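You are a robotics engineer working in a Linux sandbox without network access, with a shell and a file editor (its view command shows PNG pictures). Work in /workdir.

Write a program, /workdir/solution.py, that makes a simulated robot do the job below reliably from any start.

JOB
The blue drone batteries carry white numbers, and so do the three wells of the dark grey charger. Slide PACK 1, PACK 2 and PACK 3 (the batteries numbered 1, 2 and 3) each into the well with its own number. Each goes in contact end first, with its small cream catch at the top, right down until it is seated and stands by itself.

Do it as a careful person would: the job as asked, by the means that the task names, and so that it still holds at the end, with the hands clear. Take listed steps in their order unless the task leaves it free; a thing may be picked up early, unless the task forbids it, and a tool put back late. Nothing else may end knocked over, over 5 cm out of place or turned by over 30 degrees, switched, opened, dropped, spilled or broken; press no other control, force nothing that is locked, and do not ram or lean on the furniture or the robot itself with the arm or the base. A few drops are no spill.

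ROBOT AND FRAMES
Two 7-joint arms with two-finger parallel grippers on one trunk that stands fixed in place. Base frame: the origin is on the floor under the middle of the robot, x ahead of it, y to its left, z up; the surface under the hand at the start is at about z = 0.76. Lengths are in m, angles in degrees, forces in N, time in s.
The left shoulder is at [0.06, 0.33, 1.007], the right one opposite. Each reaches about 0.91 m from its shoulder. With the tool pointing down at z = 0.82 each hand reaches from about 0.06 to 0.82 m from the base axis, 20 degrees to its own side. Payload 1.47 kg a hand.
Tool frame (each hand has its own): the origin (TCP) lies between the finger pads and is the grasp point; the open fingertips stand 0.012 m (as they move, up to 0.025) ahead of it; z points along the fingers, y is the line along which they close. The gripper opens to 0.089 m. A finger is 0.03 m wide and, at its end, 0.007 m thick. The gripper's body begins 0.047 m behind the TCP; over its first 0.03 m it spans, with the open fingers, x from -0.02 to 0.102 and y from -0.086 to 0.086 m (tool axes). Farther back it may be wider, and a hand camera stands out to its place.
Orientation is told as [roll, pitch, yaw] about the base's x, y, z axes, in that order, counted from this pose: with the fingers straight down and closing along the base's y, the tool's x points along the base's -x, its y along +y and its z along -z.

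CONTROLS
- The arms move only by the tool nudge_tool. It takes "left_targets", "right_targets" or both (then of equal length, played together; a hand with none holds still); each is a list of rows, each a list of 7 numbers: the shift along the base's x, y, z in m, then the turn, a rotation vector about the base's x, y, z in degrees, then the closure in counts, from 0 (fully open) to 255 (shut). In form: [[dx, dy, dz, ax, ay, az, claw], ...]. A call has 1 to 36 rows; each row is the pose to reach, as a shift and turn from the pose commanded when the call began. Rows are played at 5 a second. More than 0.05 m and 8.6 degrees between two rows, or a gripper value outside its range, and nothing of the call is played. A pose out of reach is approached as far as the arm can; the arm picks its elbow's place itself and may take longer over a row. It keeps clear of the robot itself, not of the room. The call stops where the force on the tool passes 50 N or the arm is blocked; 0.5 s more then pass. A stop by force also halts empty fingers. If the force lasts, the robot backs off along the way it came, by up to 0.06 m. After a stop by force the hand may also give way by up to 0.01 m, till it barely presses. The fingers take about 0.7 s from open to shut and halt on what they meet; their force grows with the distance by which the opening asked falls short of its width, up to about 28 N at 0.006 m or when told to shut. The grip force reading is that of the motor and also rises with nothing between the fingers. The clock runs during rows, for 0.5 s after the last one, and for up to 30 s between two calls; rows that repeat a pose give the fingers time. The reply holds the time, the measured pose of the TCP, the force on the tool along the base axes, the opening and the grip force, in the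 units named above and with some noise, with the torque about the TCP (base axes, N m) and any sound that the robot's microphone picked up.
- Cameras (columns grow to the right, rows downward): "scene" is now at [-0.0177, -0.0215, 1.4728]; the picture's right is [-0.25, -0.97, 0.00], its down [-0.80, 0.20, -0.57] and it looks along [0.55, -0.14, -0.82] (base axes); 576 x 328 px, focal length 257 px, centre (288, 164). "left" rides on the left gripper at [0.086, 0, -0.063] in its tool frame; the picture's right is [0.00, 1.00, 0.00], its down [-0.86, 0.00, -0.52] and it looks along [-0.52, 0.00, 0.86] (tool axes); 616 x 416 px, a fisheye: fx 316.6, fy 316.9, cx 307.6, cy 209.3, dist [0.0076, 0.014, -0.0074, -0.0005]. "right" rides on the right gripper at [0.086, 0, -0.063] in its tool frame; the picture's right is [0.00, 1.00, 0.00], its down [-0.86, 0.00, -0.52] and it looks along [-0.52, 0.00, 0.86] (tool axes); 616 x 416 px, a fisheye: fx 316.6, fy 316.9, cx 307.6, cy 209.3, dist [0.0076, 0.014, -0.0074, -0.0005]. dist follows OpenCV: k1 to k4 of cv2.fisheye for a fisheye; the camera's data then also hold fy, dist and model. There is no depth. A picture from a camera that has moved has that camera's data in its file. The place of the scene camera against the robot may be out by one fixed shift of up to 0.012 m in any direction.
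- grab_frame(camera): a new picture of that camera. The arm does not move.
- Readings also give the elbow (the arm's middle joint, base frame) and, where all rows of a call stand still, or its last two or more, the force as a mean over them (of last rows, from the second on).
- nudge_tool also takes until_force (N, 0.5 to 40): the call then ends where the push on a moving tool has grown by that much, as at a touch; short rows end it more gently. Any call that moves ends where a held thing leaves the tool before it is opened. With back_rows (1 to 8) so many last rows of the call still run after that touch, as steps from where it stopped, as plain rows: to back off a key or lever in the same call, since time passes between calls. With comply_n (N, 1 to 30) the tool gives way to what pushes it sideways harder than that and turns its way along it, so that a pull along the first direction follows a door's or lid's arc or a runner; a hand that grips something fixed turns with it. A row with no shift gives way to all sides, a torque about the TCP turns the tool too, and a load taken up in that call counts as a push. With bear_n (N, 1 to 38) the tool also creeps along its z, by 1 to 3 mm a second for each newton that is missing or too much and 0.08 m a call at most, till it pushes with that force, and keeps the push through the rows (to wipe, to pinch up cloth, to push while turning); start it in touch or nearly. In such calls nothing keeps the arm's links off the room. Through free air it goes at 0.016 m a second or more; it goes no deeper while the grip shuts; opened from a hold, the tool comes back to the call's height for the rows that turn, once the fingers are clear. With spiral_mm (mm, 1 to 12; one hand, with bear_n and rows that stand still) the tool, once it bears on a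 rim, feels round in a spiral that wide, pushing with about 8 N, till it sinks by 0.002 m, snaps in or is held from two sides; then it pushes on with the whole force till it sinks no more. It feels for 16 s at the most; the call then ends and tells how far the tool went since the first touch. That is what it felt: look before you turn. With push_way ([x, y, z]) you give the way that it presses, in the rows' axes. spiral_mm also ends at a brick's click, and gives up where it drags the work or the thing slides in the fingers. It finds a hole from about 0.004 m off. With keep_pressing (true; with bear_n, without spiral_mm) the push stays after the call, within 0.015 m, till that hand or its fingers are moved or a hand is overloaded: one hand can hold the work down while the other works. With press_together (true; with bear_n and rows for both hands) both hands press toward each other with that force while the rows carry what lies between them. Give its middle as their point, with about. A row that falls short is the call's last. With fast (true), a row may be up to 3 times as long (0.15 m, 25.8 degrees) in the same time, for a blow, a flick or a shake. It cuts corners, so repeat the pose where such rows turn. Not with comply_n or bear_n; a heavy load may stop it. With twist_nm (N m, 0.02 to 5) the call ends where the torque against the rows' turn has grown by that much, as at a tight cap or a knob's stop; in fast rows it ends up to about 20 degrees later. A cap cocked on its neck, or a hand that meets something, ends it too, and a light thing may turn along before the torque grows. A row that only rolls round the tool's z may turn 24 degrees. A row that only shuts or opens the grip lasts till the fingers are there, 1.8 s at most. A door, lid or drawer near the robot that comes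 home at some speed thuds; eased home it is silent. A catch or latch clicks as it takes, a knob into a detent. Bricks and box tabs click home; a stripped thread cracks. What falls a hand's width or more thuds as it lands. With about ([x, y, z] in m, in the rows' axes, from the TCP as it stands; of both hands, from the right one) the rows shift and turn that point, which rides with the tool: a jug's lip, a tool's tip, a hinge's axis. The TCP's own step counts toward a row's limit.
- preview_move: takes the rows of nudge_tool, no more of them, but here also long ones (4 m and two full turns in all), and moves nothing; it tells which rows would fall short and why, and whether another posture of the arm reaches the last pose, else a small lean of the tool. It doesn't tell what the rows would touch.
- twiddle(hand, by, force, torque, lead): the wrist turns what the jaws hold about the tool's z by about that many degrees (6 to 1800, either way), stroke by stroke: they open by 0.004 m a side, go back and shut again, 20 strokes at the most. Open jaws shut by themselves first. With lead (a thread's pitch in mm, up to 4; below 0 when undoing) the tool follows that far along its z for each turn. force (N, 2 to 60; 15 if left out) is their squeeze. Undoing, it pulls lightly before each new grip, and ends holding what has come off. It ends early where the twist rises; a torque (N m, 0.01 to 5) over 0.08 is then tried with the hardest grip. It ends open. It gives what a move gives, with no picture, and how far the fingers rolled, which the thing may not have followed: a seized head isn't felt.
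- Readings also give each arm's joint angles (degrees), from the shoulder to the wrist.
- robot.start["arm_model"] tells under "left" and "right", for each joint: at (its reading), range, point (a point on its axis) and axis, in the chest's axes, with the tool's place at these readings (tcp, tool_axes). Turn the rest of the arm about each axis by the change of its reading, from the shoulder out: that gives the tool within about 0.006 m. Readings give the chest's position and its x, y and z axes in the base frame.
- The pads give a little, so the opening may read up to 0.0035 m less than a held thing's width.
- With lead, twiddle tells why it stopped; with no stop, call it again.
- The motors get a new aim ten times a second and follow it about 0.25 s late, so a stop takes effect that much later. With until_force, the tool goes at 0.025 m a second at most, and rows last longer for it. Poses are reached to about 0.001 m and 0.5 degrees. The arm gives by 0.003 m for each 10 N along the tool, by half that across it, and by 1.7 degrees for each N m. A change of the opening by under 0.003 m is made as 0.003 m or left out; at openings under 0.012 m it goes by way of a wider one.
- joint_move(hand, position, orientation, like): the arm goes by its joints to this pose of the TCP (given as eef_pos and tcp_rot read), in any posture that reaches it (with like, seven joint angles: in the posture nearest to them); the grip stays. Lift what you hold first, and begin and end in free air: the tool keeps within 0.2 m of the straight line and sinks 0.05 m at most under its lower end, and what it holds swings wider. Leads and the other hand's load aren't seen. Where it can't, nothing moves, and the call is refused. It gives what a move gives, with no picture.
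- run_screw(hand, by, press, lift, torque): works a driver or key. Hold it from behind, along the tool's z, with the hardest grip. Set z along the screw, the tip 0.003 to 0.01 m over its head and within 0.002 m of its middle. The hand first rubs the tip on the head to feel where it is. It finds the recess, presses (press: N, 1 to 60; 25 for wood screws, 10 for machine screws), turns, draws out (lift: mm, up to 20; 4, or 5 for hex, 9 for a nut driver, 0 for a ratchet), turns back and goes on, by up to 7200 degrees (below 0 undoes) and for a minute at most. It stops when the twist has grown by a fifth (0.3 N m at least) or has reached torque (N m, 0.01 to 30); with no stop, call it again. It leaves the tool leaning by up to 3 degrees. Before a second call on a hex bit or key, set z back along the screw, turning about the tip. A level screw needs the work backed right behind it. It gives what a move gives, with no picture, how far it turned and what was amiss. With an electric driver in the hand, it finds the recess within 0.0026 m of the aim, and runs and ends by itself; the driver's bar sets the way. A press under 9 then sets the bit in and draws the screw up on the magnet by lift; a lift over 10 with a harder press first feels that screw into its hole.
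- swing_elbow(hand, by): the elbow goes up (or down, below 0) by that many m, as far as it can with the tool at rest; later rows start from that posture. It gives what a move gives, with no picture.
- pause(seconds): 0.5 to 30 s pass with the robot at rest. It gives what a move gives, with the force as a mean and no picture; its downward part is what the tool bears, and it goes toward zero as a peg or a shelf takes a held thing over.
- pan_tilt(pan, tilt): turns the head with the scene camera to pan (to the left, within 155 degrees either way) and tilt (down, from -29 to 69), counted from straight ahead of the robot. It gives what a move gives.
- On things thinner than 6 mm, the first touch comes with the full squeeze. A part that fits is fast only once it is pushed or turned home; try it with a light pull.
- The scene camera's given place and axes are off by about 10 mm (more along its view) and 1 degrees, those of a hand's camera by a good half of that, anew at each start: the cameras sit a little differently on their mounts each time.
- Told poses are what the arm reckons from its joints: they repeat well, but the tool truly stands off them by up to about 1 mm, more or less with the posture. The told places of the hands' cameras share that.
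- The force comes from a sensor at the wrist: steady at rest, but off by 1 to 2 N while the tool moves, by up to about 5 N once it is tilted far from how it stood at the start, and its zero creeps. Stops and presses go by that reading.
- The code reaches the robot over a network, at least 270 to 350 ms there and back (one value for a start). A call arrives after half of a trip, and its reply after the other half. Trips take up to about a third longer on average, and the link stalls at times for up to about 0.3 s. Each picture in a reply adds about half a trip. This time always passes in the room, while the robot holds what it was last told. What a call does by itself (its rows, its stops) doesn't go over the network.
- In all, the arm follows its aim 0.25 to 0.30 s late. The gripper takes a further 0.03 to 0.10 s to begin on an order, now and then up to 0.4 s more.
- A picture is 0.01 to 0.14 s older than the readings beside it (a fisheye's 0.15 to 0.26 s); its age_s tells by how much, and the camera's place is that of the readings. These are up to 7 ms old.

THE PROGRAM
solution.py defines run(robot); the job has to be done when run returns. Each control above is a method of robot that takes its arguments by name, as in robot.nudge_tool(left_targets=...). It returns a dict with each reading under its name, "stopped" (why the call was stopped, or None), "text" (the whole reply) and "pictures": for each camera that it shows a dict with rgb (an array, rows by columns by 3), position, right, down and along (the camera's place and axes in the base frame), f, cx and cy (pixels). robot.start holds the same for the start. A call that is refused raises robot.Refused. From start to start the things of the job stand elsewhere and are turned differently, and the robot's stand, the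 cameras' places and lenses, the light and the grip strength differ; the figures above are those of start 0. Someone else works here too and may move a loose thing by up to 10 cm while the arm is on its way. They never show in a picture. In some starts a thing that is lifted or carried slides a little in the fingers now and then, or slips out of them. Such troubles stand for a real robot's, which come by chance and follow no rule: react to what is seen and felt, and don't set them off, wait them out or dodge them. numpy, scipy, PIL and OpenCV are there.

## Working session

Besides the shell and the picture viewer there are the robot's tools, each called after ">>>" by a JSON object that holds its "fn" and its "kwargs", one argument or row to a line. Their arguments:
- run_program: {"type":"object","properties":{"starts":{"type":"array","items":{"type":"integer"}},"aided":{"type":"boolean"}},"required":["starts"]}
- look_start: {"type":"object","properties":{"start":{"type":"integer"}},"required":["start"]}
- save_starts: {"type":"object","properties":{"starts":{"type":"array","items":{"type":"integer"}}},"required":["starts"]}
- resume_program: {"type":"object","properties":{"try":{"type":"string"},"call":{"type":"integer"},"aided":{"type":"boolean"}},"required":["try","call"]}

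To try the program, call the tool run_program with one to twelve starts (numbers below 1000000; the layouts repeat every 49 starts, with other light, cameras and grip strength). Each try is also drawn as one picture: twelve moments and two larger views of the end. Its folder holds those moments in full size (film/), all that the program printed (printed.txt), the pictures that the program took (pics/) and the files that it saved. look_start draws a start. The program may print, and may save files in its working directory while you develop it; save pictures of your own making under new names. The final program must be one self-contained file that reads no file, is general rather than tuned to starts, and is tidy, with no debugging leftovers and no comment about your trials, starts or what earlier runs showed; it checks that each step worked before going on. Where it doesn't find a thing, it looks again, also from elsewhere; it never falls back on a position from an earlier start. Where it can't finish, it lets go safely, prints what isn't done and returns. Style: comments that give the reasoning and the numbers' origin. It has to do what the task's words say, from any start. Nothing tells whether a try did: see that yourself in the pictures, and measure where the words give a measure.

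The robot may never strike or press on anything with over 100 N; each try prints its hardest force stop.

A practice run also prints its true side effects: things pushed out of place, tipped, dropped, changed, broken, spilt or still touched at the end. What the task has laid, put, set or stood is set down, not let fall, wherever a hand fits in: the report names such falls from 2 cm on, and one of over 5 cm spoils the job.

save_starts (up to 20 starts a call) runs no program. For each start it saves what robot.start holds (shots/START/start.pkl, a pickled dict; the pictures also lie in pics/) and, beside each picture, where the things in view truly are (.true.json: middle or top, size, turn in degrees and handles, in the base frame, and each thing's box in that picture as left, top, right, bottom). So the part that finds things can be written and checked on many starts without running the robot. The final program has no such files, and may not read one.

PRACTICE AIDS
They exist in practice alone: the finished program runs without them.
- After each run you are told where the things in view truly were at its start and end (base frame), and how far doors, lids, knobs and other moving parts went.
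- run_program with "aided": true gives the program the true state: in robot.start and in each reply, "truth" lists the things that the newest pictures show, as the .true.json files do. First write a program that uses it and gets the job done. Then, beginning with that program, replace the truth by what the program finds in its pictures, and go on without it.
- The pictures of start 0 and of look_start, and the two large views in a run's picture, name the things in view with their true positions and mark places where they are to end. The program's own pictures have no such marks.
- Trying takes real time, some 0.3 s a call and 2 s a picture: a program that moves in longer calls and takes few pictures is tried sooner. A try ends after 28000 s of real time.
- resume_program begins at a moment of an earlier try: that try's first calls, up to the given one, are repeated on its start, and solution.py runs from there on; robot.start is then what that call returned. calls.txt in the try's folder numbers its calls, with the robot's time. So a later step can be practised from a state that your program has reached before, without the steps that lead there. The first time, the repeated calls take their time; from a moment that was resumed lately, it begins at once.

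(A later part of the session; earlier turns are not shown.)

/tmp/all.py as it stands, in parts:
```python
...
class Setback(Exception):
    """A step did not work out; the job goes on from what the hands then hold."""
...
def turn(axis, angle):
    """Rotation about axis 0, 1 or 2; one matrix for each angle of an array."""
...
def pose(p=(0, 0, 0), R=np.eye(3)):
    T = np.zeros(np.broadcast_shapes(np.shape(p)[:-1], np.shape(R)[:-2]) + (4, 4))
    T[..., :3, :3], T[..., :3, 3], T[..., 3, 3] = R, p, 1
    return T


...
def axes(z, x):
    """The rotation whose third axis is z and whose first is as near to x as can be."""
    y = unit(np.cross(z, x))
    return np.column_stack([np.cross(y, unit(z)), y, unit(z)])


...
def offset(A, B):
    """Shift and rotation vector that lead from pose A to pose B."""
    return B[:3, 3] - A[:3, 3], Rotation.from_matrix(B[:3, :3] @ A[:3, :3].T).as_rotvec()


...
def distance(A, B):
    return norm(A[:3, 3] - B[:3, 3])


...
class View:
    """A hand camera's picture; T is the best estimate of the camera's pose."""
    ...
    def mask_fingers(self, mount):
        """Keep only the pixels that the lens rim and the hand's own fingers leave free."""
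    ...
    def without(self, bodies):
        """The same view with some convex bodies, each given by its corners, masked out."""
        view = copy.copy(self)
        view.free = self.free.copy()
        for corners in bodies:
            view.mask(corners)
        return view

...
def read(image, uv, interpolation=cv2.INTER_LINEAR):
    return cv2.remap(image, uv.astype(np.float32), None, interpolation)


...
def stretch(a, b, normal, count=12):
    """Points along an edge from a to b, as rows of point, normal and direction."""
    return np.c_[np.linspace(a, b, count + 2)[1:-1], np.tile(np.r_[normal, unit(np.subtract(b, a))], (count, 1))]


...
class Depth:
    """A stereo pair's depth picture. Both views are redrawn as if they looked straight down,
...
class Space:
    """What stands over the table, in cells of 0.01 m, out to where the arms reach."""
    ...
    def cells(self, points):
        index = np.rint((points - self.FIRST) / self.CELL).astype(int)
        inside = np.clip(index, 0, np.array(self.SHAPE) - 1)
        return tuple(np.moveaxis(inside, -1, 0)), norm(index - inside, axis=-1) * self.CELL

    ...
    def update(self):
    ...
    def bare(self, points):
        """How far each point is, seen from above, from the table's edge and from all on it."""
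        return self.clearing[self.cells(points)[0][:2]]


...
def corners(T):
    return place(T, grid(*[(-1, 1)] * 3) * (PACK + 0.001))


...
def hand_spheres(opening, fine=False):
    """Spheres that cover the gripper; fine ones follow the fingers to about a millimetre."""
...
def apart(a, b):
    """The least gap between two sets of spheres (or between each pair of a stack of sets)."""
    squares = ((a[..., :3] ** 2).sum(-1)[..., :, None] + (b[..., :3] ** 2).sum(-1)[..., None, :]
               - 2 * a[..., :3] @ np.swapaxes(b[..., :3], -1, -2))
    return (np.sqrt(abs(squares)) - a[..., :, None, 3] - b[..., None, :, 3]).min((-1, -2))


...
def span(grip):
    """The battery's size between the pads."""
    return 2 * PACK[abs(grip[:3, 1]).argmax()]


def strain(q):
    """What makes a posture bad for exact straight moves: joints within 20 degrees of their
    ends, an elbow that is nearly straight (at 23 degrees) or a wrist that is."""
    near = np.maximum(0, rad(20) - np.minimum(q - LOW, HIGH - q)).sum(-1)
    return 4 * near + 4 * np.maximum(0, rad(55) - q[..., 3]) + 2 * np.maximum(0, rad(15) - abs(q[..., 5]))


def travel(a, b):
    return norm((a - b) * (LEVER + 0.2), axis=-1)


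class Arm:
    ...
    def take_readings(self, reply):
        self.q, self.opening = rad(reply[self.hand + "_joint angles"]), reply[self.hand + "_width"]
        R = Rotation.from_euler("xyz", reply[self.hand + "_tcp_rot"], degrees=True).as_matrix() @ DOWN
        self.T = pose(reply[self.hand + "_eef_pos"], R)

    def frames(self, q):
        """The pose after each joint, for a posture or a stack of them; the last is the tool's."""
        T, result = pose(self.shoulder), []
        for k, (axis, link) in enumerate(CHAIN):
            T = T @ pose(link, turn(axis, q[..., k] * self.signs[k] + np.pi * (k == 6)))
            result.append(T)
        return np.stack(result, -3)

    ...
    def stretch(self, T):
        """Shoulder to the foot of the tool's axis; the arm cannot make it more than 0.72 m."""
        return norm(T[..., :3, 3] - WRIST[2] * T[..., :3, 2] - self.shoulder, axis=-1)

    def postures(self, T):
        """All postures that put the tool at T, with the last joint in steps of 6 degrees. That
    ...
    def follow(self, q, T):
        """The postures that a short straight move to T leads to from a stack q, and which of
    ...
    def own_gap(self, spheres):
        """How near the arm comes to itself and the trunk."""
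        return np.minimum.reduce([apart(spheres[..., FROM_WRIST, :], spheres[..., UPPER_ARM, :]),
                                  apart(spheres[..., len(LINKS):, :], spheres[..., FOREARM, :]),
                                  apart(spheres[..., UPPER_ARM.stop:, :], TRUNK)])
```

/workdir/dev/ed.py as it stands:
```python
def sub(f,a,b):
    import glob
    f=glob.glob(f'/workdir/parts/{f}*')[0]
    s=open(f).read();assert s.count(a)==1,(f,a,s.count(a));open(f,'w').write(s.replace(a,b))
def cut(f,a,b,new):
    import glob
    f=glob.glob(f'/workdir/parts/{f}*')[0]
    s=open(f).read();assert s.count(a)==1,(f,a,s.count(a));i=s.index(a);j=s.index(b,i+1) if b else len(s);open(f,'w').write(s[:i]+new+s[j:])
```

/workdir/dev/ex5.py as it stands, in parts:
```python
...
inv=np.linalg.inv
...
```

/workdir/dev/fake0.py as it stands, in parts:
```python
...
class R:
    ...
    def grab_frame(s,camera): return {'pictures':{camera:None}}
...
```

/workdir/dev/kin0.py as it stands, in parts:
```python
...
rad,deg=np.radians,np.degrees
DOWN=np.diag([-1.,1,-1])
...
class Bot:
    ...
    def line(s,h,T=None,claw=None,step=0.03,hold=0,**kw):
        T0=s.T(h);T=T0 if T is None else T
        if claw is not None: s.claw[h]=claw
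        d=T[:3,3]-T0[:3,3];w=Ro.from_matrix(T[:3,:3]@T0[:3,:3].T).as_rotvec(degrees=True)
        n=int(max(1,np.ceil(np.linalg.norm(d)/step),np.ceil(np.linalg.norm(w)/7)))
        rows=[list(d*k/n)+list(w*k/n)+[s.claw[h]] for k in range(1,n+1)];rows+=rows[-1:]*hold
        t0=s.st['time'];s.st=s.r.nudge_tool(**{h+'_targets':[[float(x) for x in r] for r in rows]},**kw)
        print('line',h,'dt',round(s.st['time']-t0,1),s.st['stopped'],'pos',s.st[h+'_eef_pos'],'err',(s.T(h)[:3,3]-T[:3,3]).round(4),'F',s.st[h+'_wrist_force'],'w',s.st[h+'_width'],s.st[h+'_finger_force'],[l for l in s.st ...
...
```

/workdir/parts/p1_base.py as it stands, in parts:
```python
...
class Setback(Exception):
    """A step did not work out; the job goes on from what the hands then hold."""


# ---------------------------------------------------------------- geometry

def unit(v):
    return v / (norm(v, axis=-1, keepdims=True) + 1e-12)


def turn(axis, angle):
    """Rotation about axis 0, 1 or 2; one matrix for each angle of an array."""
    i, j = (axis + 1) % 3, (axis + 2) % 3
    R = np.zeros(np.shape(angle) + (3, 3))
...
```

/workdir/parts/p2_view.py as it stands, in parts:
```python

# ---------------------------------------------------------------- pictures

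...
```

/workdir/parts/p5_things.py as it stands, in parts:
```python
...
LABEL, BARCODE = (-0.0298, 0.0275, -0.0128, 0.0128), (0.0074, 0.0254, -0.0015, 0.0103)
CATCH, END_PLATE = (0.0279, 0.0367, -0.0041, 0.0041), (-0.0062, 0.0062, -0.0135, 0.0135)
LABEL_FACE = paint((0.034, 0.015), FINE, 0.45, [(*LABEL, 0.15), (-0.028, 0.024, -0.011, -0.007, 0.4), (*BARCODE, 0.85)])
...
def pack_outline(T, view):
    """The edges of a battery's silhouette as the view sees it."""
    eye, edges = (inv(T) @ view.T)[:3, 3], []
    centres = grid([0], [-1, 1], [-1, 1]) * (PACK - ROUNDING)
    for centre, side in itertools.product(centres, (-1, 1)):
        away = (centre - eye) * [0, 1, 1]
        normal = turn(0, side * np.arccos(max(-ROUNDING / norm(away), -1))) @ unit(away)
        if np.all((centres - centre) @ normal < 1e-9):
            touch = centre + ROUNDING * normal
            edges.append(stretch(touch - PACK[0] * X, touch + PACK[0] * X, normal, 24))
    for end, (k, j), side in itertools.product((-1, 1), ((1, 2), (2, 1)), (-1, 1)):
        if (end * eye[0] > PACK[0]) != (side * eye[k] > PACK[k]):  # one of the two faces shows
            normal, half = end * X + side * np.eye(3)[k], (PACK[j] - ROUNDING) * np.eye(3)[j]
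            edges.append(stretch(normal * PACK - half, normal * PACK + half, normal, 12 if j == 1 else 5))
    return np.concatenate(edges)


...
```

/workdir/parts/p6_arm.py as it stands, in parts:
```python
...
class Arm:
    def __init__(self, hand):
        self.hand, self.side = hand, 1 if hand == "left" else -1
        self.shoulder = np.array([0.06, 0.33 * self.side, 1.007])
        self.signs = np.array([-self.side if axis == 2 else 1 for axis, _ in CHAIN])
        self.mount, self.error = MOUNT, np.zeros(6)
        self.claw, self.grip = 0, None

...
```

View /workdir/v/a.png

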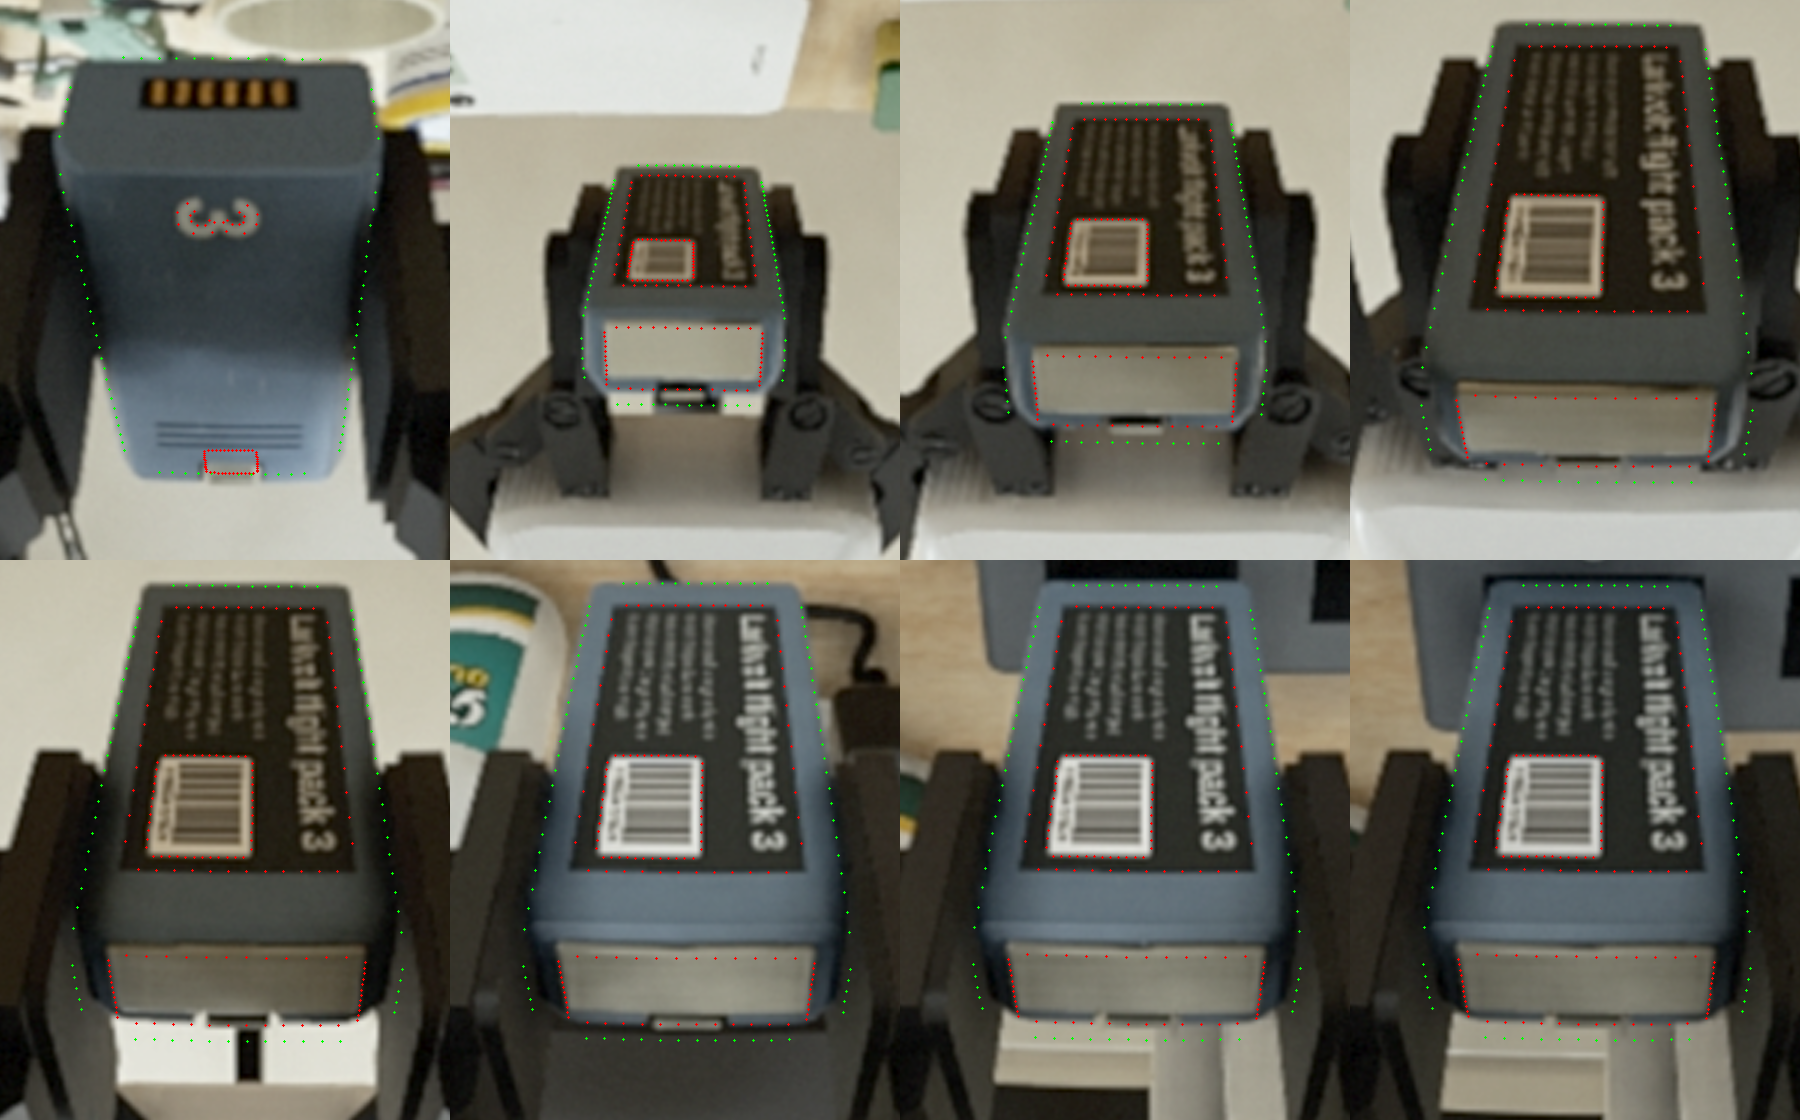

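```bash
cd /workdir; python - <<'E'
exec(open('/workdir/dev/ed.py').read())
sub('p5','(-0.0062, 0.0062, -0.0135, 0.0135)','(-0.0077, 0.0056, -0.0135, 0.0135)')
sub('p5','stretch(touch - PACK[0] * X, touch + PACK[0] * X, normal, 24)','stretch(touch - PACK[0] * X, touch + (PACK[0] - ROUNDING) * X, normal, 24)')
sub('p5','''            edges.append(stretch(normal * PACK - half, normal * PACK + half, normal, 12 if j == 1 else 5))''','''            middle = normal * (PACK - (0.001 if end > 0 else 0.0002))  # the catch end is rounded more
            edges.append(stretch(middle - half, middle + half, normal, 12 if j == 1 else 5))''')
E
python /tmp/a3.py | tail -8
cat > parts/p7_rig.py <<'E'

# ---------------------------------------------------------------- moving

MARGIN = 0.02  # kept from the map on free moves: its cells are 0.01 m, and its depths as coarse


def camera_pose(eye, heading, tilt):
    """A camera that looks down, raised by tilt towards the heading at the top of its picture."""
    return pose(eye, turn(2, heading) @ turn(1, -tilt) @ axes(-Z, -Y))


class Rig:
    """The robot's calls, and moves that go round what the map holds."""

    def __init__(self, robot):
        self.robot, self.space = robot, Space()
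        self.arms = Arm("left"), Arm("right")
        self.random = np.random.default_rng(0)
        self.note(robot.start)

    def other(self, arm):
        return self.arms[arm is self.arms[0]]

    def holder(self):
        return next((arm for arm in self.arms if arm.grip is not None), None)

    def note(self, reply):
        for arm in self.arms:
            arm.take_readings(reply)

    def call(self, control, **arguments):
        """Run a control and check that what was held still is. Returns whether it ran through."""
        reply = control(**arguments)
        self.note(reply)
        if reply["stopped"] and self.holder():
            self.note(self.robot.pause(seconds=0.5))  # emptied fingers need this long to shut
        for arm in self.arms:
            if arm.grip is not None and arm.opening < span(arm.grip) - 0.008:
                arm.grip = None
                raise Dropped(arm)
        return not reply["stopped"]

    def slide(self, arm, T, stride=0.02, **options):
        """A straight move; its last row is repeated so that the arm is still for a picture."""
        shift, spin = offset(arm.T, T)
        count = max(1, int(np.ceil(max(norm(shift) / stride, norm(spin) / rad(5)))))
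        rows = [[*map(float, np.r_[shift, deg(spin)] * k / count), arm.claw] for k in range(1, count + 1)]
        done = self.call(self.robot.nudge_tool, **{arm.hand + "_targets": rows + rows[-1:]}, **options)
        return done and distance(arm.T, T) < 0.005

    def set_opening(self, arm, opening):
        """The counts are those that the gripper's own width readings gave."""
        arm.claw = int(np.interp(opening, [0, 0.0188, 0.037, 0.0508, 0.068, 0.0888], [255, 200, 150, 110, 60, 0]))
        self.slide(arm, arm.T)

    def grasp(self, arm, grip):
        """Shut the fingers. The pads give, so a battery reads up to 0.0035 m less than it is."""
        self.set_opening(arm, 0)
        if -0.0045 < arm.opening - span(grip) < 0.003:
            arm.grip = grip
        return arm.grip is not None

    def release(self, arm, play=0.0035):
        arm.grip = None
        self.set_opening(arm, arm.opening + 2 * play)

    def look(self, arm):
        picture = self.robot.grab_frame(camera=arm.hand)["pictures"][arm.hand]
        view = View(picture, arm.hand, arm.opening, arm.error)
        view.mask_fingers(arm.mount)
        view.robot = np.concatenate([a.spheres(a.q, a.shape()) for a in self.arms])
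        return view

    def room(self, arm, q, shape, others):
        """For each sphere of the arm, its gap from the map, the robot and the ceiling."""
        spheres = arm.spheres(q, shape)
        # The spheres overstate the arm itself; the other arm may stand 0.01 m off its plan.
        robot = np.minimum(arm.own_gap(spheres) + 0.01, apart(spheres, others) - 0.01)
        top = CEILING - spheres[..., 2] - spheres[..., 3]
        return np.minimum(np.minimum(self.space.gap(spheres), top), robot[..., None]), spheres

    def reach(self, arm, poses, shape=BODY):
        """The postures at poses[0] from which straight moves lead through the other poses, with
        their costs, cheapest first. The other arm is taken to be parked."""
        first = there = arm.postures(poses[0]) if arm.stretch(poses[0]) < 0.73 else np.zeros((0, 7))
        cost, other = np.zeros(len(first)), self.other(arm)
        others = other.spheres(other.q if other.parking is None else other.parking, hand_spheres(0.089))
        for T in poses:
            if not len(first):
                break
            there, ok = arm.follow(there, T)
            room = self.room(arm, there, shape, others)[0][:, UPPER_ARM.stop - 1:]
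            # Links need more room than the hand: the arm picks its elbow's place itself.
            room[:, :len(LINKS) - UPPER_ARM.stop + 1] -= 0.008
            room = room.min(1)
            cost = np.maximum(cost, strain(there) + 100 * np.maximum(0, MARGIN - room))
            ok &= room > 0.003
            first, there, cost = first[ok], there[ok], cost[ok]
        # Of equally good postures take those with the elbow up and near to the present one.
        cost += 0.3 * travel(first, arm.q) + 3 * np.maximum(0, 1.15 - arm.frames(first)[:, 3, 2, 3])
        return [(cost[k], first[k]) for k in np.argsort(cost)]

    def route(self, arm, goal):
        """Postures from here to the goal between which the joints can turn freely, or None.
        A lazy road map: only the legs of the cheapest way so far are checked."""
        shape, other = arm.shape(), self.other(arm)
        others = other.spheres(other.q, other.shape())
        nodes = np.array([arm.q, goal])
        end_room, end_spheres = self.room(arm, nodes, shape, others)

        def leg(a, b):
            q = np.linspace(a, b, 3 + int(abs(b - a) @ LEVER / 0.025))
            room, spheres = self.room(arm, q, shape, others)
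            # Where an end of the route is tight, the margin grows only with the way from there.
            away = norm(spheres[:, None, :, :3] - end_spheres[..., :3], axis=-1)
            if (room < np.minimum(MARGIN, (end_room - 0.004 + 0.15 * away).min(1))).any():
                return np.inf
            risk = 0
            if arm.grip is not None:  # a battery is carried low and, where it can be, over bare table
                carried = spheres[:, -2, :3]
                risk = np.mean(5 * (carried[:, 2] - TABLE) + 30 * np.maximum(0, 0.05 - self.space.bare(carried))
                               + 10 * ~self.space.on_table[self.space.cells(carried)[0][:2]])
            return travel(a, b) * (1 + risk) + 0.3

        known, ends = {}, arm.tool(nodes)[:, :3, 3]
        for wildness in (0.1, 0.25, 0.5, 0.8):
            share = self.random.uniform(-0.1, 1.1, (40, 1)).clip(0, 1)
            q = arm.q + share * (goal - arm.q) + wildness * self.random.normal(size=(40, 7)) * (1 - LEVER)
            spot = ends[0] + share * (ends[1] - ends[0]) + 0.2 * wildness * self.random.normal(size=(40, 3))
            spot[:, 2] += self.random.uniform(0, 0.15 + 0.3 * wildness, 40)
            q = arm.follow(q, pose(spot, arm.tool(q)[:, :3, :3]))[0]
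            q = q[((q > LOW + rad(8)) & (q < HIGH - rad(8))).all(1) & (q[:, 3] > rad(35))]
            nodes = np.r_[nodes, q[self.room(arm, q, shape, others)[0].min(1) > MARGIN]]
            costs = travel(nodes[:, None], nodes) * (1 if arm.grip is None else 2) + 0.3
            for _ in range(60):
                for (i, j), cost in known.items():
                    costs[i, j] = costs[j, i] = cost
                lengths, before = dijkstra(costs, indices=1, return_predecessors=True)
                if np.isinf(lengths[0]):
                    break
                path = [0]
                while path[-1] != 1:
                    path.append(before[path[-1]])
                fresh = [(i, j) for i, j in zip(path, path[1:]) if (i, j) not in known]
                if not fresh:
                    return nodes[path[1:]]
                known.update({(i, j): leg(nodes[i], nodes[j]) for i, j in fresh})
        return None

    def swing(self, arm, q, halvings=4):
        """Turn the joints to q. The robot refuses, or takes another posture, where the tool
        would bulge or sink much; half of such a move bulges a quarter as far."""
        T, way = arm.tool(q), arm.tool(np.linspace(arm.q, q, 11))[:, :3, 3]
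        bulge = norm(way - np.linspace(way[0], way[-1], 11), axis=1).max()
        if not halvings or (bulge < 0.12 and way[:, 2].min() > way[[0, -1], 2].min() - 0.03):
            try:
                angles = Rotation.from_matrix(T[:3, :3] @ DOWN).as_euler("xyz", degrees=True)
                if not self.call(self.robot.joint_move, hand=arm.hand, position=T[:3, 3].tolist(),
                                 orientation=angles.tolist(), like=deg(q).tolist()):
                    raise Blocked(f"the {arm.hand} arm met something")
                return
            except self.robot.Refused:
                if not halvings:
                    if not self.slide(arm, T):
                        raise Setback(f"the {arm.hand} arm does not get to its place") from None
                    return
        self.swing(arm, (arm.q + q) / 2, halvings - 1)
        self.swing(arm, q, halvings - 1)

    def go(self, arm, options):
        """Move to the first of some (cost, posture) that has a route; tries only unlike ones."""
        tried = []
        for _, goal in options:
            if len(tried) < 4 and all(travel(goal, q) > 0.5 for q in tried):
                tried.append(goal)
                path = self.route(arm, goal)
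                if path is not None:
                    for q in path:
                        self.swing(arm, q)
                    return
        raise Setback(f"no free way for the {arm.hand} arm")

    def park(self, arm):
        if arm.parking is not None and distance(arm.T, arm.tool(arm.parking)) > 0.02:
            self.go(arm, [(0, arm.parking)] + self.reach(arm, [arm.tool(arm.parking)], arm.shape()))

    def work_at(self, arm, options):
        """Clear the other arm away, then go."""
        self.park(self.other(arm))
        self.go(arm, options)

    def survey(self, shift):
        """Stereo pairs of the table from four stations an arm, moved by shift. From 0.5 m up a
        picture spans 0.7 m, and the fingers pass over things as tall as 0.3 m."""
        views = []
        for arm in self.arms:
            for x, y, tilt in ((0.36, 0.12, 5), (0.68, 0.12, 12), (0.68, 0.55, 12), (0.36, 0.55, 5)):
                eye = np.array([x, y * arm.side, TABLE + 0.5]) + shift
                T = camera_pose(eye, 0, rad(tilt)) @ inv(MOUNT)
                poses = [T, pose([0.04, 0.04 * arm.side, 0]) @ T]
                options = self.reach(arm, poses, arm.shape())
                if options:
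                    self.work_at(arm, options)
                    for T in poses:
                        self.slide(arm, T, 0.03)
                        views.append(self.look(arm))
            arm.parking = arm.q
        return views

    def chart(self, views):
        """Draw the map anew from a survey."""
        self.space = Space()
        for a, b in zip(views[::2], views[1::2]):
            self.space.add(Depth(a, b, 0.18), a.robot, 1)
        self.space.update()

    def inspect(self, T, heights, arms):
        """Three close pictures of what lies at T, from as steeply above as an arm can, and
        their depths, which also go into the map. The longest baseline lies across T's x."""
        shifts = pose(np.array([(-0.007, -0.018, 0), (0.014, 0, 0), (-0.007, 0.018, 0)]) @ T[:3, :3].T)
        choices = sorted((20 * (height - heights[0]) + 5 * slant, height, slant, heading) for height in heights
                         for slant in rad([0, 12, 24, 36]) for heading in rad(np.arange(0, 360, 30)))
        best = None
        for (price, height, slant, heading), arm in itertools.product(choices, arms):
            if best is None or price < best[0]:
                eye = T[:3, 3] + height * (Z - np.tan(slant) * turn(2, heading) @ X)
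                # Aimed 10 degrees short, so that the thing shows above the fingers.
                poses = shifts @ camera_pose(eye, heading, slant - rad(10)) @ inv(arm.mount)
                options = self.reach(arm, poses, arm.shape())
                if options and (best is None or price + options[0][0] < best[0]):
                    best = price + options[0][0], arm, poses, options
        if best is None:
            raise Setback("no hand can look there")
        _, arm, poses, options = best
        self.work_at(arm, options)
        if arm.grip is None and arm.claw:
            self.set_opening(arm, 0.089)
        views = []
        for tool in poses:
            self.slide(arm, tool)
            view = self.look(arm)
            views.append(view if arm.grip is None else view.without([corners(view.tool @ inv(arm.grip))]))
        depths = [Depth(a, b, 0.09) for a, b in itertools.combinations(views, 2)]
        for depth in depths:
            self.space.add(depth, views[0].robot, 1)
        self.space.update()
        return views, depths
E
python - <<'E'
exec(open('/workdir/dev/ed.py').read())
sub('p1','''    """A step did not work out; the job goes on from what the hands then hold."""
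''','''    """A step did not work out; the job goes on from what the hands then hold."""


class Blocked(Setback):
    """An arm met something that the map does not hold."""


class Dropped(Setback):
    def __init__(self, arm):
        super().__init__(f"the battery left the {arm.hand} hand")
        self.arm = arm
''')
sub('p6','self.claw, self.grip = 0, None','self.claw, self.grip, self.parking = 0, None, None')
E
```

```text
0 0.03 [ 3.1097  0.1442 -0.4   ] [ 0.1863 -0.5472  0.1752]
1 0.03 [-0.0708 -0.1852 -1.7871] [-0.1166 -2.2095  0.3427]
2 0.03 [-1.1996 -0.0403 -0.0823] [ 0.0408  0.0809 -0.0266]
3 0.03 [-1.3436  0.4125 -0.6677] [-0.1663  0.2903  0.013 ]
5 0.03 [-2.4804  0.088  -0.075 ] [ 0.2354  0.2318 -0.318 ]
7 0.03 [-2.5622  0.1788 -0.0931] [-0.1968 -0.0104 -0.315 ]
8 0.03 [-2.5645  0.1796 -0.0703] [-0.2198  0.0478 -0.2961]
9 0.03 [-2.5401  0.1501 -0.0677] [-0.1335  0.1162 -0.2627]
```

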